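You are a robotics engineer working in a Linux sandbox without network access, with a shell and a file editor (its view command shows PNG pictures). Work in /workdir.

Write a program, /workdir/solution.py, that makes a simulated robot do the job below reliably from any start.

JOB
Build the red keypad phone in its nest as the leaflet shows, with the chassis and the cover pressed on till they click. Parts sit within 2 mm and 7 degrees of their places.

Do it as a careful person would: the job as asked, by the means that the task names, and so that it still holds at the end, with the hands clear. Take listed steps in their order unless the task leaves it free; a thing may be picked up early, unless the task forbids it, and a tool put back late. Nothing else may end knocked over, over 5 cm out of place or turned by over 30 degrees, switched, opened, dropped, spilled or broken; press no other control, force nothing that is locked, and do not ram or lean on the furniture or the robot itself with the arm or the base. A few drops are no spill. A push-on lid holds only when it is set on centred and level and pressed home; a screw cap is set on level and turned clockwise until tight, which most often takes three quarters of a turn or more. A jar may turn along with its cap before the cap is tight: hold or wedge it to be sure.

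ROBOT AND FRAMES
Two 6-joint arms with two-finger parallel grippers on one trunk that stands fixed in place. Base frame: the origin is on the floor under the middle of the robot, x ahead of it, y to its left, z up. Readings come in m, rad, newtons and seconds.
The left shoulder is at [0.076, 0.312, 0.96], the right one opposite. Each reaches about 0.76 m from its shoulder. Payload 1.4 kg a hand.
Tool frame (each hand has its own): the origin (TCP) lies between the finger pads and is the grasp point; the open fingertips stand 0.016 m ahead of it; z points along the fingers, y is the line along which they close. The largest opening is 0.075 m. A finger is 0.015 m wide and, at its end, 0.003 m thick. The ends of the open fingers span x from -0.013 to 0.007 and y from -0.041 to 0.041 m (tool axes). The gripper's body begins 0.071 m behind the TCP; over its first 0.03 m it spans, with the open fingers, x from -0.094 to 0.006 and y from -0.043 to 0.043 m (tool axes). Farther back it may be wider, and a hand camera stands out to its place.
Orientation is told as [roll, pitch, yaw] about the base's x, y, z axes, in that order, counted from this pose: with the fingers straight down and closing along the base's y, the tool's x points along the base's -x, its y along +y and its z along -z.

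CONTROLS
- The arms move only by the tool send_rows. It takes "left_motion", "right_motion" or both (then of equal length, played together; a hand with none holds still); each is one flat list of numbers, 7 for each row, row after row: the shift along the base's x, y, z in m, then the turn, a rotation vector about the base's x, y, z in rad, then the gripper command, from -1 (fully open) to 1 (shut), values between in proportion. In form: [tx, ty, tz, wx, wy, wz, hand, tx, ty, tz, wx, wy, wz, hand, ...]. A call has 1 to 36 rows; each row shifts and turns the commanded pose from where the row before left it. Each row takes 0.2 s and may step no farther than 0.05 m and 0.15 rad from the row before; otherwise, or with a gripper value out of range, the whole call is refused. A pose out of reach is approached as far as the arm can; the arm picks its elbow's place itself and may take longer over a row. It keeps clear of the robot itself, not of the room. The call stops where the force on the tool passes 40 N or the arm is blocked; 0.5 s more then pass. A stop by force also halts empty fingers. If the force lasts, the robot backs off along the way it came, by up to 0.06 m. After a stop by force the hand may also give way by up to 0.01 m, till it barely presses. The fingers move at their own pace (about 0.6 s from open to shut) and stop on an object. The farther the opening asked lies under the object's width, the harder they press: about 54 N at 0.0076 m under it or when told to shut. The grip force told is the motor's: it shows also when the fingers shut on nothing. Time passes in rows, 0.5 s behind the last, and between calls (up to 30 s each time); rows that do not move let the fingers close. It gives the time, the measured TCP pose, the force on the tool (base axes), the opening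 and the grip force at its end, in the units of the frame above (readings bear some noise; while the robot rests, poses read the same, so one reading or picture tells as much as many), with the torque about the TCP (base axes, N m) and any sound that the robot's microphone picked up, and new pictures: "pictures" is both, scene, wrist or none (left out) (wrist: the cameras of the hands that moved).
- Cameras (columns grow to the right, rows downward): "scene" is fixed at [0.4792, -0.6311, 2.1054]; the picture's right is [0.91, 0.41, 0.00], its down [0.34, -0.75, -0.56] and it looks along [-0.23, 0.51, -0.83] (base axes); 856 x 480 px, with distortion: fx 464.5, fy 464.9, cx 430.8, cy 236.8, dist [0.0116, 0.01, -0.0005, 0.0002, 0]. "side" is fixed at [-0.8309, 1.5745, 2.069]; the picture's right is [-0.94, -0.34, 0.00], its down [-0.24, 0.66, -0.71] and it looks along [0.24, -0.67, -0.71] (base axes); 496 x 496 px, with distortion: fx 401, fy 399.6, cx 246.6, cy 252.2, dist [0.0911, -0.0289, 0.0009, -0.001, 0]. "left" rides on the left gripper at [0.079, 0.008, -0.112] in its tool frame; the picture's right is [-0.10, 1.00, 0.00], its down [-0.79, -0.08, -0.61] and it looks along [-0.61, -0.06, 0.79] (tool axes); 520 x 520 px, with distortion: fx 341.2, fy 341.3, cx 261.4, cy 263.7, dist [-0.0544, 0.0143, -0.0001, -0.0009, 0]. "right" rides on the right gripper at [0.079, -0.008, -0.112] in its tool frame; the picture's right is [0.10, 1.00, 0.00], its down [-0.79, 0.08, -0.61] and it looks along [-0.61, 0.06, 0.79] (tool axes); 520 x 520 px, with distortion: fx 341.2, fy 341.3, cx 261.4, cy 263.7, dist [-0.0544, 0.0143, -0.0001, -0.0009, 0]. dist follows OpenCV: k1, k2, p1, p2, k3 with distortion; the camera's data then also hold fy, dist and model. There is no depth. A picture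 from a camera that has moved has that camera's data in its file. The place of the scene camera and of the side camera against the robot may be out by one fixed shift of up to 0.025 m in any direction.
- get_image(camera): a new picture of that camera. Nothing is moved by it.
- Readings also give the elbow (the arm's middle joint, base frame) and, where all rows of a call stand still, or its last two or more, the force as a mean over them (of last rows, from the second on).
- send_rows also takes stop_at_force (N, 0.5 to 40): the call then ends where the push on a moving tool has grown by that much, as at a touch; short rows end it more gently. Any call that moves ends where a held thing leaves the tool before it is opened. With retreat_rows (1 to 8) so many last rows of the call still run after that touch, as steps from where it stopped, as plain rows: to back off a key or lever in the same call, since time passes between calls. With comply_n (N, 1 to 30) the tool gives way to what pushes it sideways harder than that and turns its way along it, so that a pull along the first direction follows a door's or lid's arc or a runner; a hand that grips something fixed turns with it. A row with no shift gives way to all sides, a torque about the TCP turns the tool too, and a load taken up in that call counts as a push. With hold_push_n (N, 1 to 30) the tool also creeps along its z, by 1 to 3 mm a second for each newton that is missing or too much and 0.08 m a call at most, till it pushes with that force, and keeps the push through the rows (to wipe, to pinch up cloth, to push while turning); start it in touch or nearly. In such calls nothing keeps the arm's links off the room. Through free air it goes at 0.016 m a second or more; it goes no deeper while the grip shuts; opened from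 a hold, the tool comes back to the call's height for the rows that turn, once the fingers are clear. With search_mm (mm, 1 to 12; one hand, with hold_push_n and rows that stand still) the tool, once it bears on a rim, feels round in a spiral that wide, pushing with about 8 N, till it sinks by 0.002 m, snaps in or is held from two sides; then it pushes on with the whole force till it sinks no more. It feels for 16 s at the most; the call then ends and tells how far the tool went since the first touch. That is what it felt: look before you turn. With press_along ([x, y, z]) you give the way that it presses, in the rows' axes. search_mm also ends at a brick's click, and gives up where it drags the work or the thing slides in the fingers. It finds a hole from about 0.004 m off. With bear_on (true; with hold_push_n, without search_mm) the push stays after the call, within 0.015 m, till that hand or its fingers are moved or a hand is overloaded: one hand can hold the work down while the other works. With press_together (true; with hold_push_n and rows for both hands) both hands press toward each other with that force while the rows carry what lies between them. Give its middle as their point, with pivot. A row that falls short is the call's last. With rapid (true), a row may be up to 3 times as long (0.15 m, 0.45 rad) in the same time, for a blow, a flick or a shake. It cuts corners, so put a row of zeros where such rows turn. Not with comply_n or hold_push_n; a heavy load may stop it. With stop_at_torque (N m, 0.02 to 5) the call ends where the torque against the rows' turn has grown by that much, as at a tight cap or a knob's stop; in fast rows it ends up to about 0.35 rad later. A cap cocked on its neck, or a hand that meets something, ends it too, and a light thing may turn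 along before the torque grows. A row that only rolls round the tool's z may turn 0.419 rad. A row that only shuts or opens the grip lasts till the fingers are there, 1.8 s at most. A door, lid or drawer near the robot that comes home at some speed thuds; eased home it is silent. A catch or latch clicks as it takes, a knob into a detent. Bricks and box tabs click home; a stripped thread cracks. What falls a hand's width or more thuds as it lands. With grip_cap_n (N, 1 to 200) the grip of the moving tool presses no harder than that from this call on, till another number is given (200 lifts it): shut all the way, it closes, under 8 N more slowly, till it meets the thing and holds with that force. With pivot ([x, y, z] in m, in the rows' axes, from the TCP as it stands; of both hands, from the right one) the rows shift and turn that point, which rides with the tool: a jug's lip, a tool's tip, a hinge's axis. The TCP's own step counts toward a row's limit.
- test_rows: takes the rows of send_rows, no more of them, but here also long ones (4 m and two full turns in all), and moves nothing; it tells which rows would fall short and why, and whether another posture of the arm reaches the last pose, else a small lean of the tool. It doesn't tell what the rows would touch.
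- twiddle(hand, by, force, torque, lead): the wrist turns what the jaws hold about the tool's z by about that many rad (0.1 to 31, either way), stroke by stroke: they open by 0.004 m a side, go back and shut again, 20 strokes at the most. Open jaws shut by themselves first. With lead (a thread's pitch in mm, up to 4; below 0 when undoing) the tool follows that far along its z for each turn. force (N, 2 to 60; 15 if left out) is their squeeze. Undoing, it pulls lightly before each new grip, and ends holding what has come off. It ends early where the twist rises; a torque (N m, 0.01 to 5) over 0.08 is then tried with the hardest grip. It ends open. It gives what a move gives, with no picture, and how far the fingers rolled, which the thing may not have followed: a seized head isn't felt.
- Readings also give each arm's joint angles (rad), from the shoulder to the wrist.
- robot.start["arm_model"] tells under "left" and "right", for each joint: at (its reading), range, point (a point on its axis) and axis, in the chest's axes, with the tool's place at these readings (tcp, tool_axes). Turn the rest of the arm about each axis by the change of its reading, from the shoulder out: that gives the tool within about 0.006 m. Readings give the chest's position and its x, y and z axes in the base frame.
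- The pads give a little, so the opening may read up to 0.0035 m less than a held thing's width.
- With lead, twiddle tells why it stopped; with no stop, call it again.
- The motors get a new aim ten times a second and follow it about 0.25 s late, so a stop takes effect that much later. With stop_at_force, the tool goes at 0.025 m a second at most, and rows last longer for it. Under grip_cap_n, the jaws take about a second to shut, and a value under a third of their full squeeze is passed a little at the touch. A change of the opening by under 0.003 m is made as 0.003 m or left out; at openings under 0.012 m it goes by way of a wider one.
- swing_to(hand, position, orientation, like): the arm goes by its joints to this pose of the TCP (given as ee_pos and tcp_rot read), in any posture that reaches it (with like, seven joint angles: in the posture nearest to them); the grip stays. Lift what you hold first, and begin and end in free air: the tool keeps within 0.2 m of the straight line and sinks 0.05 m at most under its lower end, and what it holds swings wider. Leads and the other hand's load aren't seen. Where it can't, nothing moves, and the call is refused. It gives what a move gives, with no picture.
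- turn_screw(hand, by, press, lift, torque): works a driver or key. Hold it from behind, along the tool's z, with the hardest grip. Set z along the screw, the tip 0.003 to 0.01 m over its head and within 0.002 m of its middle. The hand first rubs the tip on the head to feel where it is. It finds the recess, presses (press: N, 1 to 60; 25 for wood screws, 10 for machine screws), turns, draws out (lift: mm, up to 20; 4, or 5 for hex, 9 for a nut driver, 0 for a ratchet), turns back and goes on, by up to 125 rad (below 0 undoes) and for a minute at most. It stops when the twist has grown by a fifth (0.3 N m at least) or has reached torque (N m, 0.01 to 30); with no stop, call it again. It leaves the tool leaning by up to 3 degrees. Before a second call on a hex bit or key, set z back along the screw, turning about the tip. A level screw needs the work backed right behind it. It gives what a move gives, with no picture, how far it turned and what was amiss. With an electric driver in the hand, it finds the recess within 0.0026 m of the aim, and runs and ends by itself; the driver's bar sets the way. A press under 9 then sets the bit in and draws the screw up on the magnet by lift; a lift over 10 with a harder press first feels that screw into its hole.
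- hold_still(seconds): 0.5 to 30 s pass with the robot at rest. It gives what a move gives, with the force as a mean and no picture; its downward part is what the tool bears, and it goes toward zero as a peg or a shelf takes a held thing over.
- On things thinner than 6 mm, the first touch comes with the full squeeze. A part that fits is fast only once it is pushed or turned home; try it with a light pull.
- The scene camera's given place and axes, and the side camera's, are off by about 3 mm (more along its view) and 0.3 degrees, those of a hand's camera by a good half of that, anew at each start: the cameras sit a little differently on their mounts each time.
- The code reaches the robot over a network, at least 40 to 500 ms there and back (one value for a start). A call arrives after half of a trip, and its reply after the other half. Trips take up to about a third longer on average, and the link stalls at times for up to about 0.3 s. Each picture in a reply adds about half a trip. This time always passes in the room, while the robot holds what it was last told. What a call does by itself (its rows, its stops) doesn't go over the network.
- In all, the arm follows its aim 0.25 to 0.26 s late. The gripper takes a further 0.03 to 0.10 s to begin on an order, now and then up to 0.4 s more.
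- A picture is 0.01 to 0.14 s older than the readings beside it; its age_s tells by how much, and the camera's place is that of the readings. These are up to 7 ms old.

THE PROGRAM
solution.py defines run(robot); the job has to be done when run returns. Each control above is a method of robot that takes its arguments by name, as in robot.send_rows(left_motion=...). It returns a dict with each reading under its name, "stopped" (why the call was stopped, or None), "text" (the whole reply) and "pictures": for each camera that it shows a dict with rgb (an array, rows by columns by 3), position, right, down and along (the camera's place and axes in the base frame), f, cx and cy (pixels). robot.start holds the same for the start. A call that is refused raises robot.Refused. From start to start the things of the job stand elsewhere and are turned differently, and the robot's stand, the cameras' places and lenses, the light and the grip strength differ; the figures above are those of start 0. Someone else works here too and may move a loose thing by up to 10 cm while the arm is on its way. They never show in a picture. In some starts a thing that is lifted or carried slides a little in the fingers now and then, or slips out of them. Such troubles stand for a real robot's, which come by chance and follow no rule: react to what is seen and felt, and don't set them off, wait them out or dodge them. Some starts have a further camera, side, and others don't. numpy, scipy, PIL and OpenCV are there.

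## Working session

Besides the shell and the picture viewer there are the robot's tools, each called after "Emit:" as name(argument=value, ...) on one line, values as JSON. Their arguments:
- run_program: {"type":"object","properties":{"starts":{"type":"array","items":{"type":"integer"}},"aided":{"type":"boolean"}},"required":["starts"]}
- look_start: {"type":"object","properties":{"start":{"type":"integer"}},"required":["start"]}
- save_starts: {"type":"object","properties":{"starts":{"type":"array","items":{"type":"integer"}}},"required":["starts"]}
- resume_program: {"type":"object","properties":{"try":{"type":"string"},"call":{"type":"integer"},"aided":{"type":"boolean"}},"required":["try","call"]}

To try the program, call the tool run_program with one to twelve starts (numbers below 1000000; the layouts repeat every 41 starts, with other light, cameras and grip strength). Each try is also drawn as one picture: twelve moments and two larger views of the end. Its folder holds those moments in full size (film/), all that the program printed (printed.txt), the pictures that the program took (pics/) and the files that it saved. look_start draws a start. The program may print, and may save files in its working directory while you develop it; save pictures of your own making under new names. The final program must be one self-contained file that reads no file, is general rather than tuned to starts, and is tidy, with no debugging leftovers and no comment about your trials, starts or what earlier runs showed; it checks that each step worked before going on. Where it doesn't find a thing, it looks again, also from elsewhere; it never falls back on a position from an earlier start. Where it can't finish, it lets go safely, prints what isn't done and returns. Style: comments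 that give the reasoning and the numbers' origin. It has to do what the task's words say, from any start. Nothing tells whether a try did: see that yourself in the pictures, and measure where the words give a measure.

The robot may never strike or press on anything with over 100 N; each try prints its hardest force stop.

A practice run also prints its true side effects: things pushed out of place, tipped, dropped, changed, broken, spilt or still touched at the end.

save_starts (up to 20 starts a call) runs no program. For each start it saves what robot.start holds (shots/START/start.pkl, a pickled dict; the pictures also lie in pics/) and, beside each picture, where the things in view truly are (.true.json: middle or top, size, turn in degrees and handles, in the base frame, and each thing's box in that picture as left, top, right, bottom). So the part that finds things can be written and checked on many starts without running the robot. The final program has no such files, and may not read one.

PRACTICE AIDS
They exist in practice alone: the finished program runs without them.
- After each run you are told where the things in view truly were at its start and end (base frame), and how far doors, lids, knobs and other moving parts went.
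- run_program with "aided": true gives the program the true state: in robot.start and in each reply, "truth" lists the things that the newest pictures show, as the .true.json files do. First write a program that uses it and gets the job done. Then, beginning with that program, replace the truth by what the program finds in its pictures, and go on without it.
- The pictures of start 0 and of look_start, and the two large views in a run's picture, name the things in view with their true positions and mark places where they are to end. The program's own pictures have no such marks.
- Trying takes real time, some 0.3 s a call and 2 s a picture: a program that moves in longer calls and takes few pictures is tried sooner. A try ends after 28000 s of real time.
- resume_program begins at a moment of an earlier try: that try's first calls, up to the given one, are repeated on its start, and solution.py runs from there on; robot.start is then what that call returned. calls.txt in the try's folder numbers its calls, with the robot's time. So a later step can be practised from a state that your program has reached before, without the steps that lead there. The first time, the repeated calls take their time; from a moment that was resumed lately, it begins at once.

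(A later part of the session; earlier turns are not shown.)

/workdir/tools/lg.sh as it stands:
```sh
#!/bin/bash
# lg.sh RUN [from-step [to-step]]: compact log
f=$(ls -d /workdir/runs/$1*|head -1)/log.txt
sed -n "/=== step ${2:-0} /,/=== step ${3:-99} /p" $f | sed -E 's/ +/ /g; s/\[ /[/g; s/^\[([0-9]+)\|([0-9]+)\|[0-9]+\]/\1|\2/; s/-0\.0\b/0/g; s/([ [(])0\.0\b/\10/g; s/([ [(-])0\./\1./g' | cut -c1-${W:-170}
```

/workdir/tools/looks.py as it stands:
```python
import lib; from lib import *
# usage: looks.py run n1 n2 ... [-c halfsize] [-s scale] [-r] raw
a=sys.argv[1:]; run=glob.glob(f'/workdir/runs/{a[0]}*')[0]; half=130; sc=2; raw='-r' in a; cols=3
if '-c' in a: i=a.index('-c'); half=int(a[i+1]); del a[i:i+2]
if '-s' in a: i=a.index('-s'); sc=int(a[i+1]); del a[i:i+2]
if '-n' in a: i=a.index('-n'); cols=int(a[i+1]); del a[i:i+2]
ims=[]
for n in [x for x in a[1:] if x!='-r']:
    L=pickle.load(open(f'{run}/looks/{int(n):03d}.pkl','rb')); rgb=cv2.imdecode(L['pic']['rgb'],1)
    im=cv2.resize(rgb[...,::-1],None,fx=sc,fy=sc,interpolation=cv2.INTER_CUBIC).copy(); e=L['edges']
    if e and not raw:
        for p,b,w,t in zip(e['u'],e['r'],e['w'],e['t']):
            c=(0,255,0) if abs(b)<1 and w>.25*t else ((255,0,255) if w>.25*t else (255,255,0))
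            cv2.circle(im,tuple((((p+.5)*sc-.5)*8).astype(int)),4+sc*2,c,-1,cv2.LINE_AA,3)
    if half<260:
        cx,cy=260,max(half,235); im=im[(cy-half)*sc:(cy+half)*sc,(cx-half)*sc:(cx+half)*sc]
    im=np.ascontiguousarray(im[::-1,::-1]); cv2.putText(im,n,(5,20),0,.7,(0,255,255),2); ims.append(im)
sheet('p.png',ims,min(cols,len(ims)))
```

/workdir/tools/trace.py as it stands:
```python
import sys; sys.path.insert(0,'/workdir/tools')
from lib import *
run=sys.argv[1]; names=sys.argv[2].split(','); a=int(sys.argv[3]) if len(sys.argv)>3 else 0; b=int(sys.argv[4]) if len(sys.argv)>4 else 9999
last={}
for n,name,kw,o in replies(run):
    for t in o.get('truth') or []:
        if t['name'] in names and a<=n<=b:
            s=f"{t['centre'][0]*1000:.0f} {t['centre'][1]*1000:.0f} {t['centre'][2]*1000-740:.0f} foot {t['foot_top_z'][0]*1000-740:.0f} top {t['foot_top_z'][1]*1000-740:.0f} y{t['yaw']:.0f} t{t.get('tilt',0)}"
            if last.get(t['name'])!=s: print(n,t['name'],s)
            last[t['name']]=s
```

View /workdir/view/p.png

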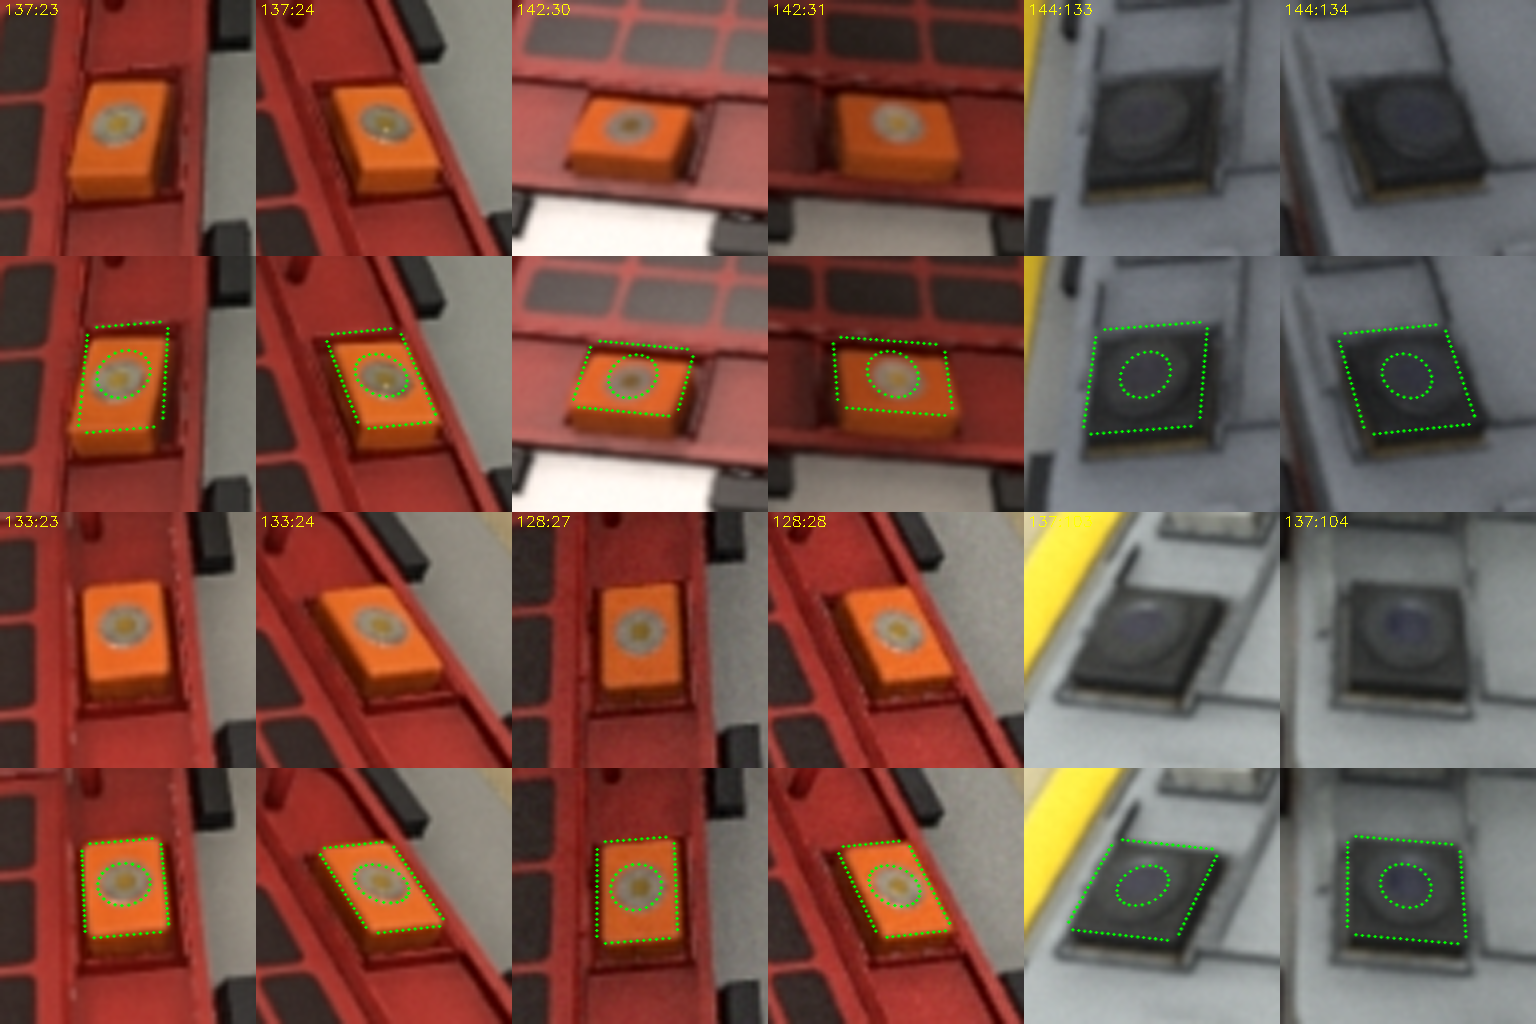

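```bash
cd /workdir && python tools/trace.py 048_start138 "vibration motor,loudspeaker" 330 470 | tail -32 | cut -c1-70; W=150 tools/lg.sh 048_start138 11 12; python - <<'E'
import pickle,numpy as np
s=pickle.load(open('/workdir/runs/048_start138/start.pkl','rb')); print(np.round(s['arm_model']['left']['range'],2))
E
```

```text
330 loudspeaker 434 -255 13 foot 10 top 16 y-91 t0
331 vibration motor 384 28 22 foot 19 top 25 y-90 t0
443 loudspeaker 434 -255 13 foot 10 top 16 y-91 t1
444 loudspeaker 386 43 44 foot 41 top 48 y-91 t1
445 loudspeaker 383 40 27 foot 24 top 30 y-91 t0
445 vibration motor 384 28 23 foot 19 top 27 y-90 t14
446 vibration motor 384 28 24 foot 19 top 29 y-91 t31
447 loudspeaker 383 41 25 foot 22 top 28 y-91 t0
447 vibration motor 384 26 24 foot 19 top 28 y-90 t29
449 loudspeaker 383 40 24 foot 21 top 27 y-91 t0
450 loudspeaker 383 40 26 foot 23 top 29 y-91 t0
451 loudspeaker 385 41 27 foot 24 top 30 y-91 t0
454 loudspeaker 386 41 25 foot 22 top 29 y-91 t1
455 loudspeaker 385 41 24 foot 21 top 27 y-91 t1
455 vibration motor 384 26 23 foot 19 top 28 y-90 t29
456 loudspeaker 386 41 24 foot 21 top 28 y-91 t1
456 vibration motor 384 26 24 foot 19 top 28 y-90 t29
457 loudspeaker 386 41 24 foot 21 top 27 y-91 t1
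457 vibration motor 384 26 23 foot 19 top 28 y-90 t29
458 vibration motor 384 26 23 foot 19 top 28 y-90 t28
461 vibration motor 384 26 23 foot 19 top 28 y-90 t27
462 loudspeaker 384 42 23 foot 20 top 26 y-90 t1
462 vibration motor 384 26 23 foot 19 top 27 y-90 t17
463 loudspeaker 384 42 24 foot 21 top 27 y-90 t1
464 loudspeaker 383 42 25 foot 22 top 28 y-90 t1
465 loudspeaker 383 41 25 foot 22 top 28 y-90 t1
466 loudspeaker 383 41 26 foot 23 top 30 y-90 t1
467 loudspeaker 383 42 27 foot 24 top 30 y-90 t1
468 loudspeaker 384 42 31 foot 28 top 34 y-90 t1
469 loudspeaker 384 43 31 foot 28 top 34 y-90 t1
470 loudspeaker 384 42 30 foot 27 top 33 y-90 t1
431|113 === step 11 loudspeaker
432|113 grip right 180 5 direct
433|114 pick [-1.9 .2 28.9] (.85 132) .93
434|115 pick [1.2 2.3 5.2] (.88 135) .96
442|116 pick [1.1 -.5 -.3] (.88 134) .97
443|117 held [-1.3 0 .1 .1 .1 .2] slant 0 (.71 87) opening -.40 11.80 T[434 -255 10 y-91 t1]
444|118 over [-1.3 1.3 21.8 .5 .5 .3] slid [0 0 0 .2 .4 .3] (.66 78) T[386 43 41 y-91 t1]
452|119 hover [.4 .3 4.6 -.2 .3 -.5] slid [-.1 0 0 -.1 1.0 -.2] (.71 88) T[385 41 24 y-91 t0]
461|120 down [.6 1.3 1.8 -.1 0 -.6] slid [0 0 0 -.2 .9 -.6] (.74 83) T[386 41 21 y-91 t1]
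473|121 hover [-.9 -.5 6.3 .2 -.3 .1] slid [0 0 0 -.1 .6 -.3] (.7 89) T[384 42 26 y-90 t1]
479|122 down [-1.1 -.4 0 0 1.0 -.2] slid [-.2 0 0 -.3 1.5 -.6] (.79 87) T[384 42 19 y-90 t1]
484|124 rest [-.4 -.3 -.1 -.1 -.2 .4] lift -.08 [10.9 7.9 7.4 7.3 7.0] .89 T[384 42 19 y-90 t0]
484|124 === step 12 test card
[[-2.58  3.02]
 [-1.54  2.06]
 [ 0.    0.  ]
 [ 0.03  3.05]
 [-1.54  1.54]
 [ 0.03  3.11]
 [-2.06  2.06]]
```

```bash
cd /workdir && W=170 tools/lg.sh 048_start145 6 7 | grep -v 'make out' | head -42;  W=170 tools/lg.sh 048_start145 0 1 | grep -v 'make out\|out of reach' | head -22
```

```text
306|72 === step 6 chassis
728|72 swing left [168.5 -80.3 762.6] [223.0 -84.0 762.6] [0 30.0 0] [221.1 -120.7] 43.96 T[189 -112 0 y90 t0]
740|73 at [-2.2 -2.0 5.4] [2.1 0 -3.7]
741|73 at [.4 -2.0 4.6] [5.1 4.4 -10.7]
742|73 at [-2.2 1.7 5.1] [3.2 2.7 -5.1]
743|73 at [1.8 1.4 4.6] [4.4 .9 -7.4]
744|73 at [1.4 1.6 4.5] [6.6 0 -8.1]
745|73 at [1.8 1.8 4.9] [8.6 -1.8 -7.7]
746|73 at [-1.8 -.6 4.9] [6.4 -1.1 -7.9]
747|73 at [-.9 -.7 4.9] [5.6 -.3 -8.0]
748|73 at [.7 .1 4.6] [6.6 -.2 -7.7]
749|73 at [.3 .5 4.8] [7.0 -.6 -7.8]
750|73 at [-.1 1.0 4.8] [7.0 -1.5 -7.9]
753|75 weak look chassis None
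753|75 swung [207.9 -104.5 739.7] 74.61 T[208 -113 0 y76 t0]
894|75 swing left [182.6 -48.7 760.6] [251.1 -70.0 760.5] [0 0 0] [223.6 -116.7] 29.61 T[208 -113 0 y76 t0]
895|76 weak look chassis None
895|76 TROUBLE the chassis is not where it was T[208 -113 0 y76 t0]
898|78 weak look chassis None
1037|78 swing left [182.6 -48.4 760.8] [251.1 -69.7 760.7] [0 0 0] [223.6 -116.4] 29.62 T[208 -113 0 y76 t0]
1038|79 weak look chassis None
1038|79 TROUBLE the chassis is not where it was T[208 -113 0 y76 t0]
1041|81 weak look chassis None
1180|81 swing left [182.6 -48.5 760.8] [251.1 -69.8 760.7] [0 0 0] [223.6 -116.5] 29.65 T[208 -113 0 y76 t0]
1181|82 weak look chassis None
1181|82 TROUBLE the chassis is not where it was T[208 -113 0 y76 t0]
1184|84 weak look chassis None
1323|84 swing left [182.6 -48.5 761.0] [251.1 -69.7 760.9] [0 0 0] [223.7 -116.4] 29.75 T[208 -113 0 y76 t0]
1324|85 weak look chassis None
1324|85 TROUBLE the chassis is not where it was T[208 -113 0 y76 t0]
1327|87 weak look chassis None
1464|87 swing left [182.9 -48.3 760.1] [251.3 -69.8 760.1] [0 0 0] [223.7 -116.5] 29.44 T[208 -113 0 y76 t0]
1465|88 weak look chassis None
1465|88 TROUBLE the chassis is not where it was T[208 -113 0 y76 t0]
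1468|90 weak look chassis None
1605|90 swing left [182.9 -48.4 760.0] [251.3 -69.9 760.0] [0 0 0] [223.7 -116.6] 29.43 T[208 -113 0 y76 t0]
1606|91 weak look chassis None
1606|91 TROUBLE the chassis is not where it was T[208 -113 0 y76 t0]
1609|93 weak look chassis None
1746|93 swing left [182.9 -48.1 760.4] [251.3 -69.7 760.4] [0 0 0] [223.6 -116.3] 29.43 T[208 -113 0 y76 t0]
1747|94 weak look chassis None
1747|94 TROUBLE the chassis is not where it was T[208 -113 0 y76 t0]
8|6 === step 0 face shell
18|6 grip right 180 15 direct
19|7 pick [16.9 -23.2 10.7] (.77 317) .96
21|8 pick [6.0 -11.8 9.4] (.81 377) .93
63|9 weak look left mat (.4 288)
63|9 pick [.3 -1.9 .5] (.12 63) .86
63|9 TROUBLE the face shell is not where it was T[231 203 7 y-95 t11]
66|11 weak look face shell None
87|11 grip left 180 0 staged
88|12 pick [.3 -2.7 26.3] (.88 401) .93
89|13 pick [-.7 1.6 5.3] (.62 309) .94
100|14 pick [-.9 .5 -.5] (.69 348) .94
101|15 held [1.1 0 .6 0 .2 .2] slant 0 (.94 464) opening -1.10 16.40 T[232 203 10 y-95 t0]
102|16 weak look nest None
103|16 stage [.5 .7 2.2 -.2 .1 -.2] T[260 -5 17 y150 t0]
109|16 grip right 180 0 direct
110|17 pick [2.5 .8 31.7] (.99 426) .94
111|18 pick [-.3 -.7 6.5] (.98 476) .93
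120|19 pick [-.7 -.7 -.7] (.98 489) .92
121|20 held [.1 0 0 -.3 .2 .1] slant 0 (.98 469) opening -.90 16.50 T[257 -6 0 y150 t0]
122|21 over [-17.6 9.3 25.8 .9 1.4 -2.1] slid [0 0 0 .2 0 0] (.99 473) T[393 -22 31 y-92 t2]
129|22 hover [.5 1.6 7.2 .3 .3 -.1] slid [0 0 0 .2 -.1 0] (.99 480) T[386 -40 14 y-90 t0]
```

```bash
cd /workdir && python tools/looks.py 048_start145 73 74 75 76 77 78 -c 260 -s 1; W=170 tools/lg.sh 048_start145 6 7 | grep 'make out' | head -8
```

```text
753|74 make out chassis .48 [207.9 -104.5 739.7] 74.61 .78 .92
753|74 make out chassis .48 [207.3 -100.8 741.6] 165.77 .14 .56
753|74 make out chassis .48 [207.9 -104.6 739.7] -105.35 .45 .92
753|74 make out chassis .48 [205.5 -100.3 741.6] -14.14 .19 .56
753|74 make out chassis .39 [134.4 -112.7 740.0] 85.28 .03 .95
753|74 make out chassis .39 [133.3 -111.6 739.9] 171.51 .04 .87
753|74 make out chassis .39 [134.8 -112.2 740.0] -91.38 .07 .95
753|74 make out chassis .39 [130.4 -112.3 740.0] -5.03 .03 .87
```

View /workdir/view/p.png

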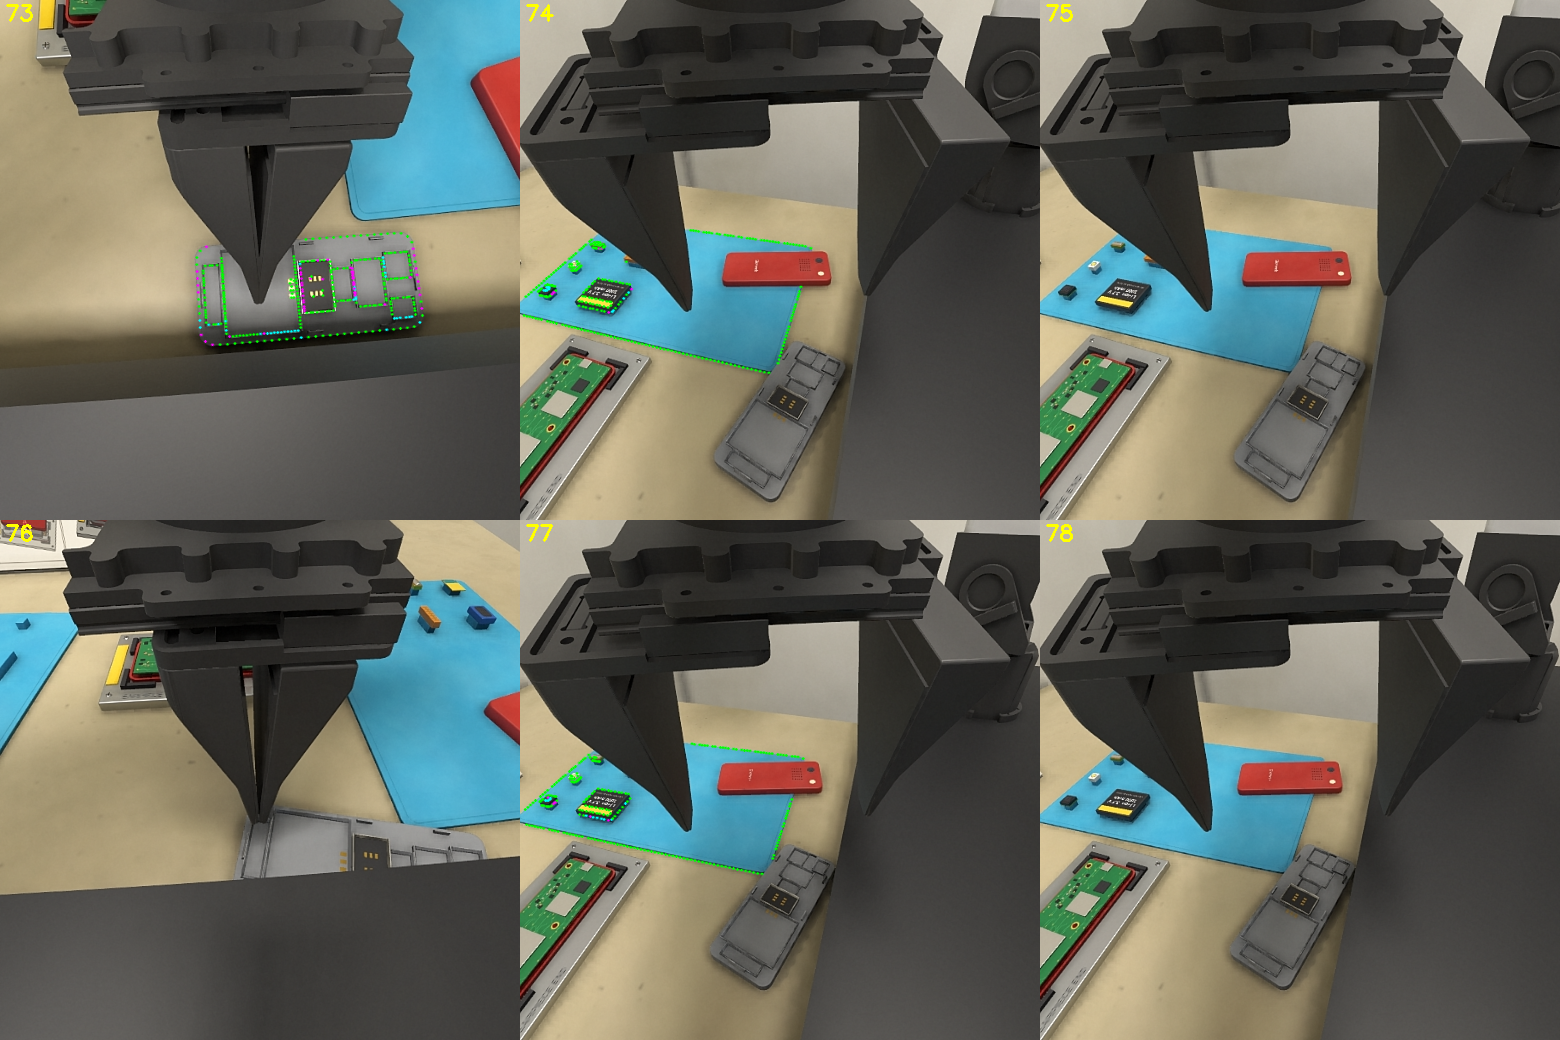

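```bash
cd /workdir && W=150 tools/lg.sh 048_start129 6 7 | grep -v ' at \|push\|head pan\|pick' | head -50; W=150 tools/lg.sh 048_start141 14 15 | grep -v ' at \|push\|pick' | head -40
```

```text
311|87 === step 6 chassis
313|87 grip right 180 0 direct
323|91 held [-.1 -.1 -.5 .1 .2 -.3] slant 0 (.74 277) opening -.50 20.80 T[282 -398 0 y-156 t4]
324|92 over [-2.0 1.7 20.1 .2 .3 0] slid [0 0 0 -.1 0 0] (.72 248) T[386 -87 34 y-90 t1]
328|93 hover [.1 -.1 5.6 .3 -.2 .2] slid [0 0 0 0 -.1 0] (.72 248) T[384 -90 18 y-89 t1]
334|94 down [-.1 -.5 1.0 0 -.2 .3] slid [.1 0 0 -.1 -.6 .1] (.72 242) T[384 -89 13 y-89 t1]
339|96 rest [.1 -.1 1.1 -1.1 -.4 1.0] lift 1.63 [8.1 6.5 6.4 6.4 6.6] .96 T[384 -89 12 y-89 t2]
345|97 touch [.3 -.4 -1.9]
357|98 touch [.2 -1.8 -1.2]
370|99 touch [-1.1 -2.0 -1.4]
378|99 pressed set() T[385 -90 12 y-89 t2]
392|103 held [1.0 -.1 .1 -.6 .2 0] slant 0 (.73 250) opening -.30 22.30 T[385 -90 12 y-89 t2]
394|104 stage [.6 -.2 1.2 -.1 -.1 0] T[497 -84 20 y-57 t1]
401|106 rest [.8 -.7 .4 .6 -.3 .8] lift .54 [8.8 8.5 8.6 8.7 8.5] .65 T[383 -91 14 y-89 t0]
402|106 grip right 180 0 direct
414|110 held [-1.0 -.1 -.2 .1 .1 .2] slant 0 (.67 256) opening -.30 22.60 T[498 -89 0 y-58 t0]
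415|111 over [0 2.1 22.3 .9 -.7 .7] slid [1.9 .2 -.1 .7 -.9 .2] (.57 174) T[386 -88 32 y-89 t1]
421|112 hover [-1.0 0 5.3 0 -.8 .3] slid [1.3 .2 -.2 .8 -1.6 .3] (.55 220) T[384 -87 16 y-90 t1]
436|113 down [-.4 .4 3.2 .3 -1.8 -.2] slid [1.7 .2 -.3 .8 -3.6 .1] (.63 208) T[384 -88 12 y-90 t2]
440|114 hover [.1 0 4.0 -.2 -.6 -.1] slid [1.8 .2 -.3 .8 -4.4 -.1] (.58 187) T[384 -88 14 y-90 t2]
449|115 down [.7 -.1 1.2 -.1 .3 0] slid [1.8 .2 -.3 .8 -4.1 0] (.63 202) T[384 -89 13 y-90 t1]
465|116 hover [0 -1.1 6.2 -.5 .2 .2] slid [1.7 .1 -.3 .3 -4.0 .1] (.61 194) T[383 -88 17 y-90 t1]
485|117 down [-.8 1.8 4.1 .7 -.2 -.2] slid [1.8 .2 -.3 .9 -4.4 -.2] (.63 204) T[386 -88 15 y-90 t1]
502|118 hover [1.5 .6 6.4 -.4 0 -.1] slid [1.7 .2 -.3 .6 -4.3 -.1] (.64 211) T[385 -90 17 y-90 t1]
506|119 hover [.2 -.3 5.3 -.4 .3 0] slid [1.7 .1 -.3 .3 -4.2 -.1] (.62 197) T[384 -89 16 y-90 t1]
532|120 down [-1.0 1.5 4.1 .4 0 .2] slid [1.7 .2 -.3 .6 -4.3 -.2] (.64 208) T[385 -87 15 y-90 t1]
547|121 hover [-.1 .2 5.8 0 0 -.1] slid [1.8 .2 -.3 .7 -4.5 -.2] (.63 202) T[384 -88 17 y-90 t1]
566|122 down [-1.1 1.4 3.2 0 .4 0] slid [1.7 .2 -.3 .6 -4.1 -.2] (.67 219) T[385 -87 15 y-90 t1]
586|123 hover [-.7 -.5 5.3 -.6 .2 .2] slid [1.7 .1 -.2 0 -4.1 0] (.64 204) T[384 -88 16 y-90 t1]
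606|124 down [-.1 1.4 4.1 .6 0 -.3] slid [1.7 .2 -.3 .5 -4.2 -.2] (.62 200) T[385 -88 15 y-90 t1]
611|126 rest [-.9 1.6 3.1 -2.3 -1.0 -.1] lift 4.80 [5.8 6.0 5.3 5.9 5.9] .94 T[386 -88 13 y-90 t3]
622|128 ramp [-1 0] left [1.0 .8 .2] T[386 -88 13 y-90 t3]
635|130 rest [2.0 1.5 2.7 -.8 .4 .6] lift 3.02 [4.1 6.4 6.4 6.5 6.4] .97 T[386 -91 14 y-89 t2]
644|132 ramp [1 0] right [-.2 .1 .1] T[386 -91 14 y-89 t2]
655|134 rest [.4 -.7 .9 -.3 .6 .5] lift 1.24 [6.6 6.0 6.1 6.0 6.2] .96 T[384 -90 13 y-90 t0]
659|135 touch [-.8 1.3 -2.7]
664|135 pressed {'snap'} T[384 -90 13 y-90 t0]
664|135 === step 7 vibration motor
687|154 === step 14 battery cover
689|154 grip left 0 -5 direct
702|158 held [-1.0 0 -.3 -.9 -.2 -.2] slant 0 (.8 79) opening -.30 22.80 T[253 -37 0 y54 t0]
703|159 over [.8 -1.1 21.3 0 -.4 -.3] slid [.1 -.1 0 -.1 -.3 -.1] (.96 95) T[383 10 42 y-90 t0]
712|160 hover [-.7 .7 4.5 0 0 .2] slid [.1 -.1 0 -.3 -.2 0] (.94 88) T[385 12 26 y-90 t0]
720|161 down [-.1 1.2 .8 .3 -.2 .1] slid [0 -.1 0 -.2 -.2 -.1] (.94 98) T[386 11 22 y-90 t0]
725|163 rest [.2 1.4 .3 -1.6 .1 .1] lift .89 [9.8 8.3 8.2 7.5 8.4] .83 T[386 11 21 y-90 t1]
737|164 touch [-.2 .4 1.7]
753|165 touch [-1.1 -.2 -2.1]
766|166 touch [.1 .5 -.5]
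776|166 reply: stopped in row 3 (left hand): the arm was blocked (hand on something outside); the commanded pose is now the measured one
778|166 pressed set() T[388 11 19 y-91 t3]
796|170 held [1.5 -.3 -1.2 -.8 -.1 -.7] slant 0 (.73 72) opening -.60 22.10 T[388 11 19 y-91 t3]
809|173 held [-.4 -.2 .7 -.4 .5 .1] slant 0 (.77 76) opening -.30 21.90 T[388 10 19 y-91 t3]
810|173 reply: left hand out of reach, approached as far as the arm can: row 14 (row 14: the arm would meet the robot's body; short by .009 m and .07 
812|174 reply: left hand out of reach, approached as far as the arm can: row 1 (row 1: the arm would meet the robot's body; short by .006 m and .017 r
812|174 stage [-16.8 9.3 46.0 -2.5 -.3 8.8] T[277 6 43 y-140 t3]
819|176 rest [-.1 -.2 -.2 .4 .6 .5] lift -.13 [7.3 4.3 5.3 6.4 6.9] .75 T[384 28 19 y-90 t0]
822|178 rest [.4 -.4 .1 .4 .3 .3] lift .14 [10.1 6.4 5.5 6.3 6.5] .83 T[399 61 19 y-90 t0]
825|180 rest [.2 -.3 .1 -.3 -.3 0] lift .14 [8.2 6.1 5.6 5.8 5.5] .85 T[376 61 19 y-90 t0]
829|182 rest [.6 -.3 0 -.1 -3.2 .2] lift .15 [8.8 4.6 4.3 7.2 7.1] .78 T[384 -43 19 y-90 t0]
833|184 rest [-.4 -.3 0 .3 .5 .4] lift -.00 [9.4 5.8 7.4 7.5 7.2] .92 T[384 44 19 y-90 t0]
836|186 rest [-.4 -.3 -.1 .2 1.2 -.5] lift .00 [8.6 7.7 6.2 5.8 6.8] .91 T[384 13 22 y-90 t0]
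840|188 rest [-.5 .2 0 0 .4 -.5] lift .02 [9.1 8.9 8.0 8.2 8.2] .81 T[385 -17 19 y-90 t0]
844|188 grip right 180 0 direct
856|192 held [-.1 0 .3 -.1 .2 -.3] slant 0 (.92 92) opening -.30 22.70 T[277 6 0 y-137 t0]
857|193 over [-3.9 -2.6 22.6 .7 .9 .3] slid [.3 -.1 0 .1 .4 0] (.9 86) T[382 14 44 y-89 t0]
868|194 hover [1.9 .9 5.0 -.5 .3 .1] slid [.6 -.1 0 -.3 .8 .1] (.88 69) T[385 9 25 y-90 t1]
871|195 hover [1.1 .5 6.1 .1 .7 -.2] slid [1.0 0 0 -.1 1.1 -.1] (.92 82) T[385 10 26 y-90 t1]
881|196 down [.2 -.2 .2 -.1 -.2 0] slid [.9 0 0 -.1 1.1 0] (.84 73) T[384 11 20 y-90 t2]
886|198 rest [.1 -.2 -.9 .3 .1 .4] lift -.94 [9.4 5.3 5.0 6.5 5.9] .78 T[384 11 20 y-89 t0]
891|199 touch [-1.0 1.2 -1.3]
894|199 reply: heard: snap
896|199 pressed {'snap'} T[384 11 20 y-89 t0]
896|199 === step 15 end
```

```bash
cd /workdir && W=150 tools/lg.sh 048_start134 6 7 | grep -v ' at \|push\|head pan\|pick' | head -42
```

```text
233|63 === step 6 chassis
235|63 grip right 180 0 direct
245|67 held [-.4 -.1 .7 -.7 .1 .2] slant 0 (.66 240) opening -.50 22.10 T[243 -308 3 y-89 t0]
246|68 over [11.5 10.2 18.4 -.5 -1.5 .6] slid [2.7 0 -.1 .1 -.8 .7] (.47 135) T[394 3 26 y-90 t1]
261|69 hover [0 .6 6.7 .2 -.8 -.2] slid [2.6 0 -.1 .2 -1.8 .7] (.45 141) T[385 14 15 y-91 t1]
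278|70 down [.7 -1.5 5.1 .2 -2.1 -.5] slid [2.8 -.2 -.1 .9 -3.7 0] (.49 145) T[383 14 12 y-90 t2]
286|71 hover [-.7 -1.0 4.5 .1 -1.9 .6] slid [3.0 0 -.1 1.1 -5.8 .5] (.5 148) T[383 15 12 y-90 t2]
300|72 down [-.8 -.8 3.9 -.1 -1.9 .1] slid [3.1 0 -.2 .9 -8.0 .5] (.47 142) T[383 15 11 y-90 t3]
310|73 hover [0 -.6 3.9 -.5 -1.9 0] slid [3.1 0 -.2 .7 -10.1 .4] (.51 152) T[384 14 12 y-90 t2]
324|74 weak look nest (.49 270)
324|74 down [.2 0 3.4 .6 .6 -.8] slid [3.4 0 -.2 1.1 -9.8 -.4] (.33 118) T[384 14 11 y-90 t3]
342|75 hover [1.4 1.3 6.2 0 -1.6 .6] slid [3.1 0 -.2 .8 -11.1 .5] (.5 154) T[386 13 15 y-90 t2]
368|76 weak look nest (.49 272)
368|76 down [-1.5 -.7 3.3 -.3 .7 -.7] slid [3.4 0 -.2 1.0 -10.9 -.2] (.34 122) T[384 16 11 y-90 t3]
381|77 hover [-1.3 -1.4 5.2 .3 -1.6 .6] slid [3.1 0 -.2 1.4 -12.5 .3] (.45 130) T[383 15 13 y-89 t3]
389|78 hover [.9 0 7.1 -.2 -.1 .1] slid [3.2 0 -.2 1.3 -12.6 .4] (.47 137) T[384 13 16 y-90 t2]
419|79 down [-.8 1.0 3.3 -.1 -.8 -.2] slid [3.1 0 -.2 1.1 -13.6 .2] (.43 133) T[385 14 11 y-90 t3]
437|80 hover [-.9 -1.4 3.9 -.8 -.3 0] slid [3.2 -.1 -.3 .4 -14.1 .1] (.48 142) T[383 14 13 y-90 t2]
439|81 hover [.7 -.9 3.9 .1 -1.0 0] slid [3.2 -.1 -.2 .6 -14.8 .2] (.52 158) T[383 13 13 y-90 t2]
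466|82 down [-.3 1.8 2.7 .5 -.6 -.6] slid [3.6 .1 -.3 1.0 -15.6 -.4] (.43 137) T[386 14 11 y-90 t3]
471|84 rest [-2.2 1.8 2.1 -.5 -2.1 -.5] lift 4.12 [6.6 6.7 4.9 6.5 6.7] .94 T[386 15 11 y-90 t3]
495|86 ramp [-1 0] left [-.4 -.5 .1] T[386 15 11 y-90 t3]
508|88 rest [-2.6 1.8 1.9 -.2 -1.8 -.7] lift 3.55 [6.1 5.8 4.4 5.6 5.3] .93 T[386 15 11 y-90 t3]
518|90 ramp [-1 0] left [.3 -.3 -.2] T[386 15 11 y-90 t3]
532|92 rest [-2.4 1.9 2.3 .3 -2.3 -.5] lift 4.45 [5.1 5.7 4.3 5.3 5.2] .93 T[386 15 11 y-90 t3]
534|92 grip left 0 0 direct
548|96 held [1.6 -.1 .4 .2 -.4 -.2] slant 0 (.75 293) opening -.50 23.30 T[387 15 12 y-90 t3]
549|97 over [-.7 1.4 18.3 .2 -.2 -.2] slid [0 -.1 0 .1 .1 0] (.74 283) T[386 12 31 y-90 t1]
551|98 hover [0 .2 6.2 -.1 -.2 .2] slid [0 -.1 0 .1 0 0] (.74 302) T[385 11 19 y-90 t1]
569|99 down [0 .2 2.1 .1 -.6 0] slid [0 0 0 .2 -.7 0] (.74 285) T[385 11 15 y-90 t1]
584|100 hover [-.3 -1.3 4.7 .1 0 -.1] slid [0 0 0 .3 -.7 .1] (.73 278) T[383 11 17 y-90 t1]
593|101 down [1.2 -.2 1.1 -.4 .3 0] slid [0 0 0 0 -.4 .1] (.73 289) T[384 10 13 y-90 t1]
598|103 rest [1.4 -.6 1.3 .5 .5 .2] lift 1.56 [8.0 6.3 6.7 6.6 6.3] .94 T[384 9 12 y-90 t2]
602|104 touch [.6 -.1 .1]
617|105 touch [.5 -.3 -1.5]
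634|106 touch [1.0 .8 .6]
643|106 reply: stopped in row 3 (left hand): the arm was blocked (hand on something outside); the commanded pose is now the measured one
645|106 pressed set() T[384 10 12 y-90 t2]
659|110 held [-.3 -.1 .5 .6 .4 0] slant 0 (.71 283) opening -.50 20.50 T[384 11 12 y-90 t1]
661|111 stage [-.8 1.5 3.9 .6 .3 -.1] T[251 -60 16 y1 t2]
669|113 rest [-.1 .4 .4 .4 0 -.7] lift .45 [9.1 8.7 8.6 8.5 8.6] .61 T[384 11 14 y-91 t0]
671|113 grip left 0 0 direct
```

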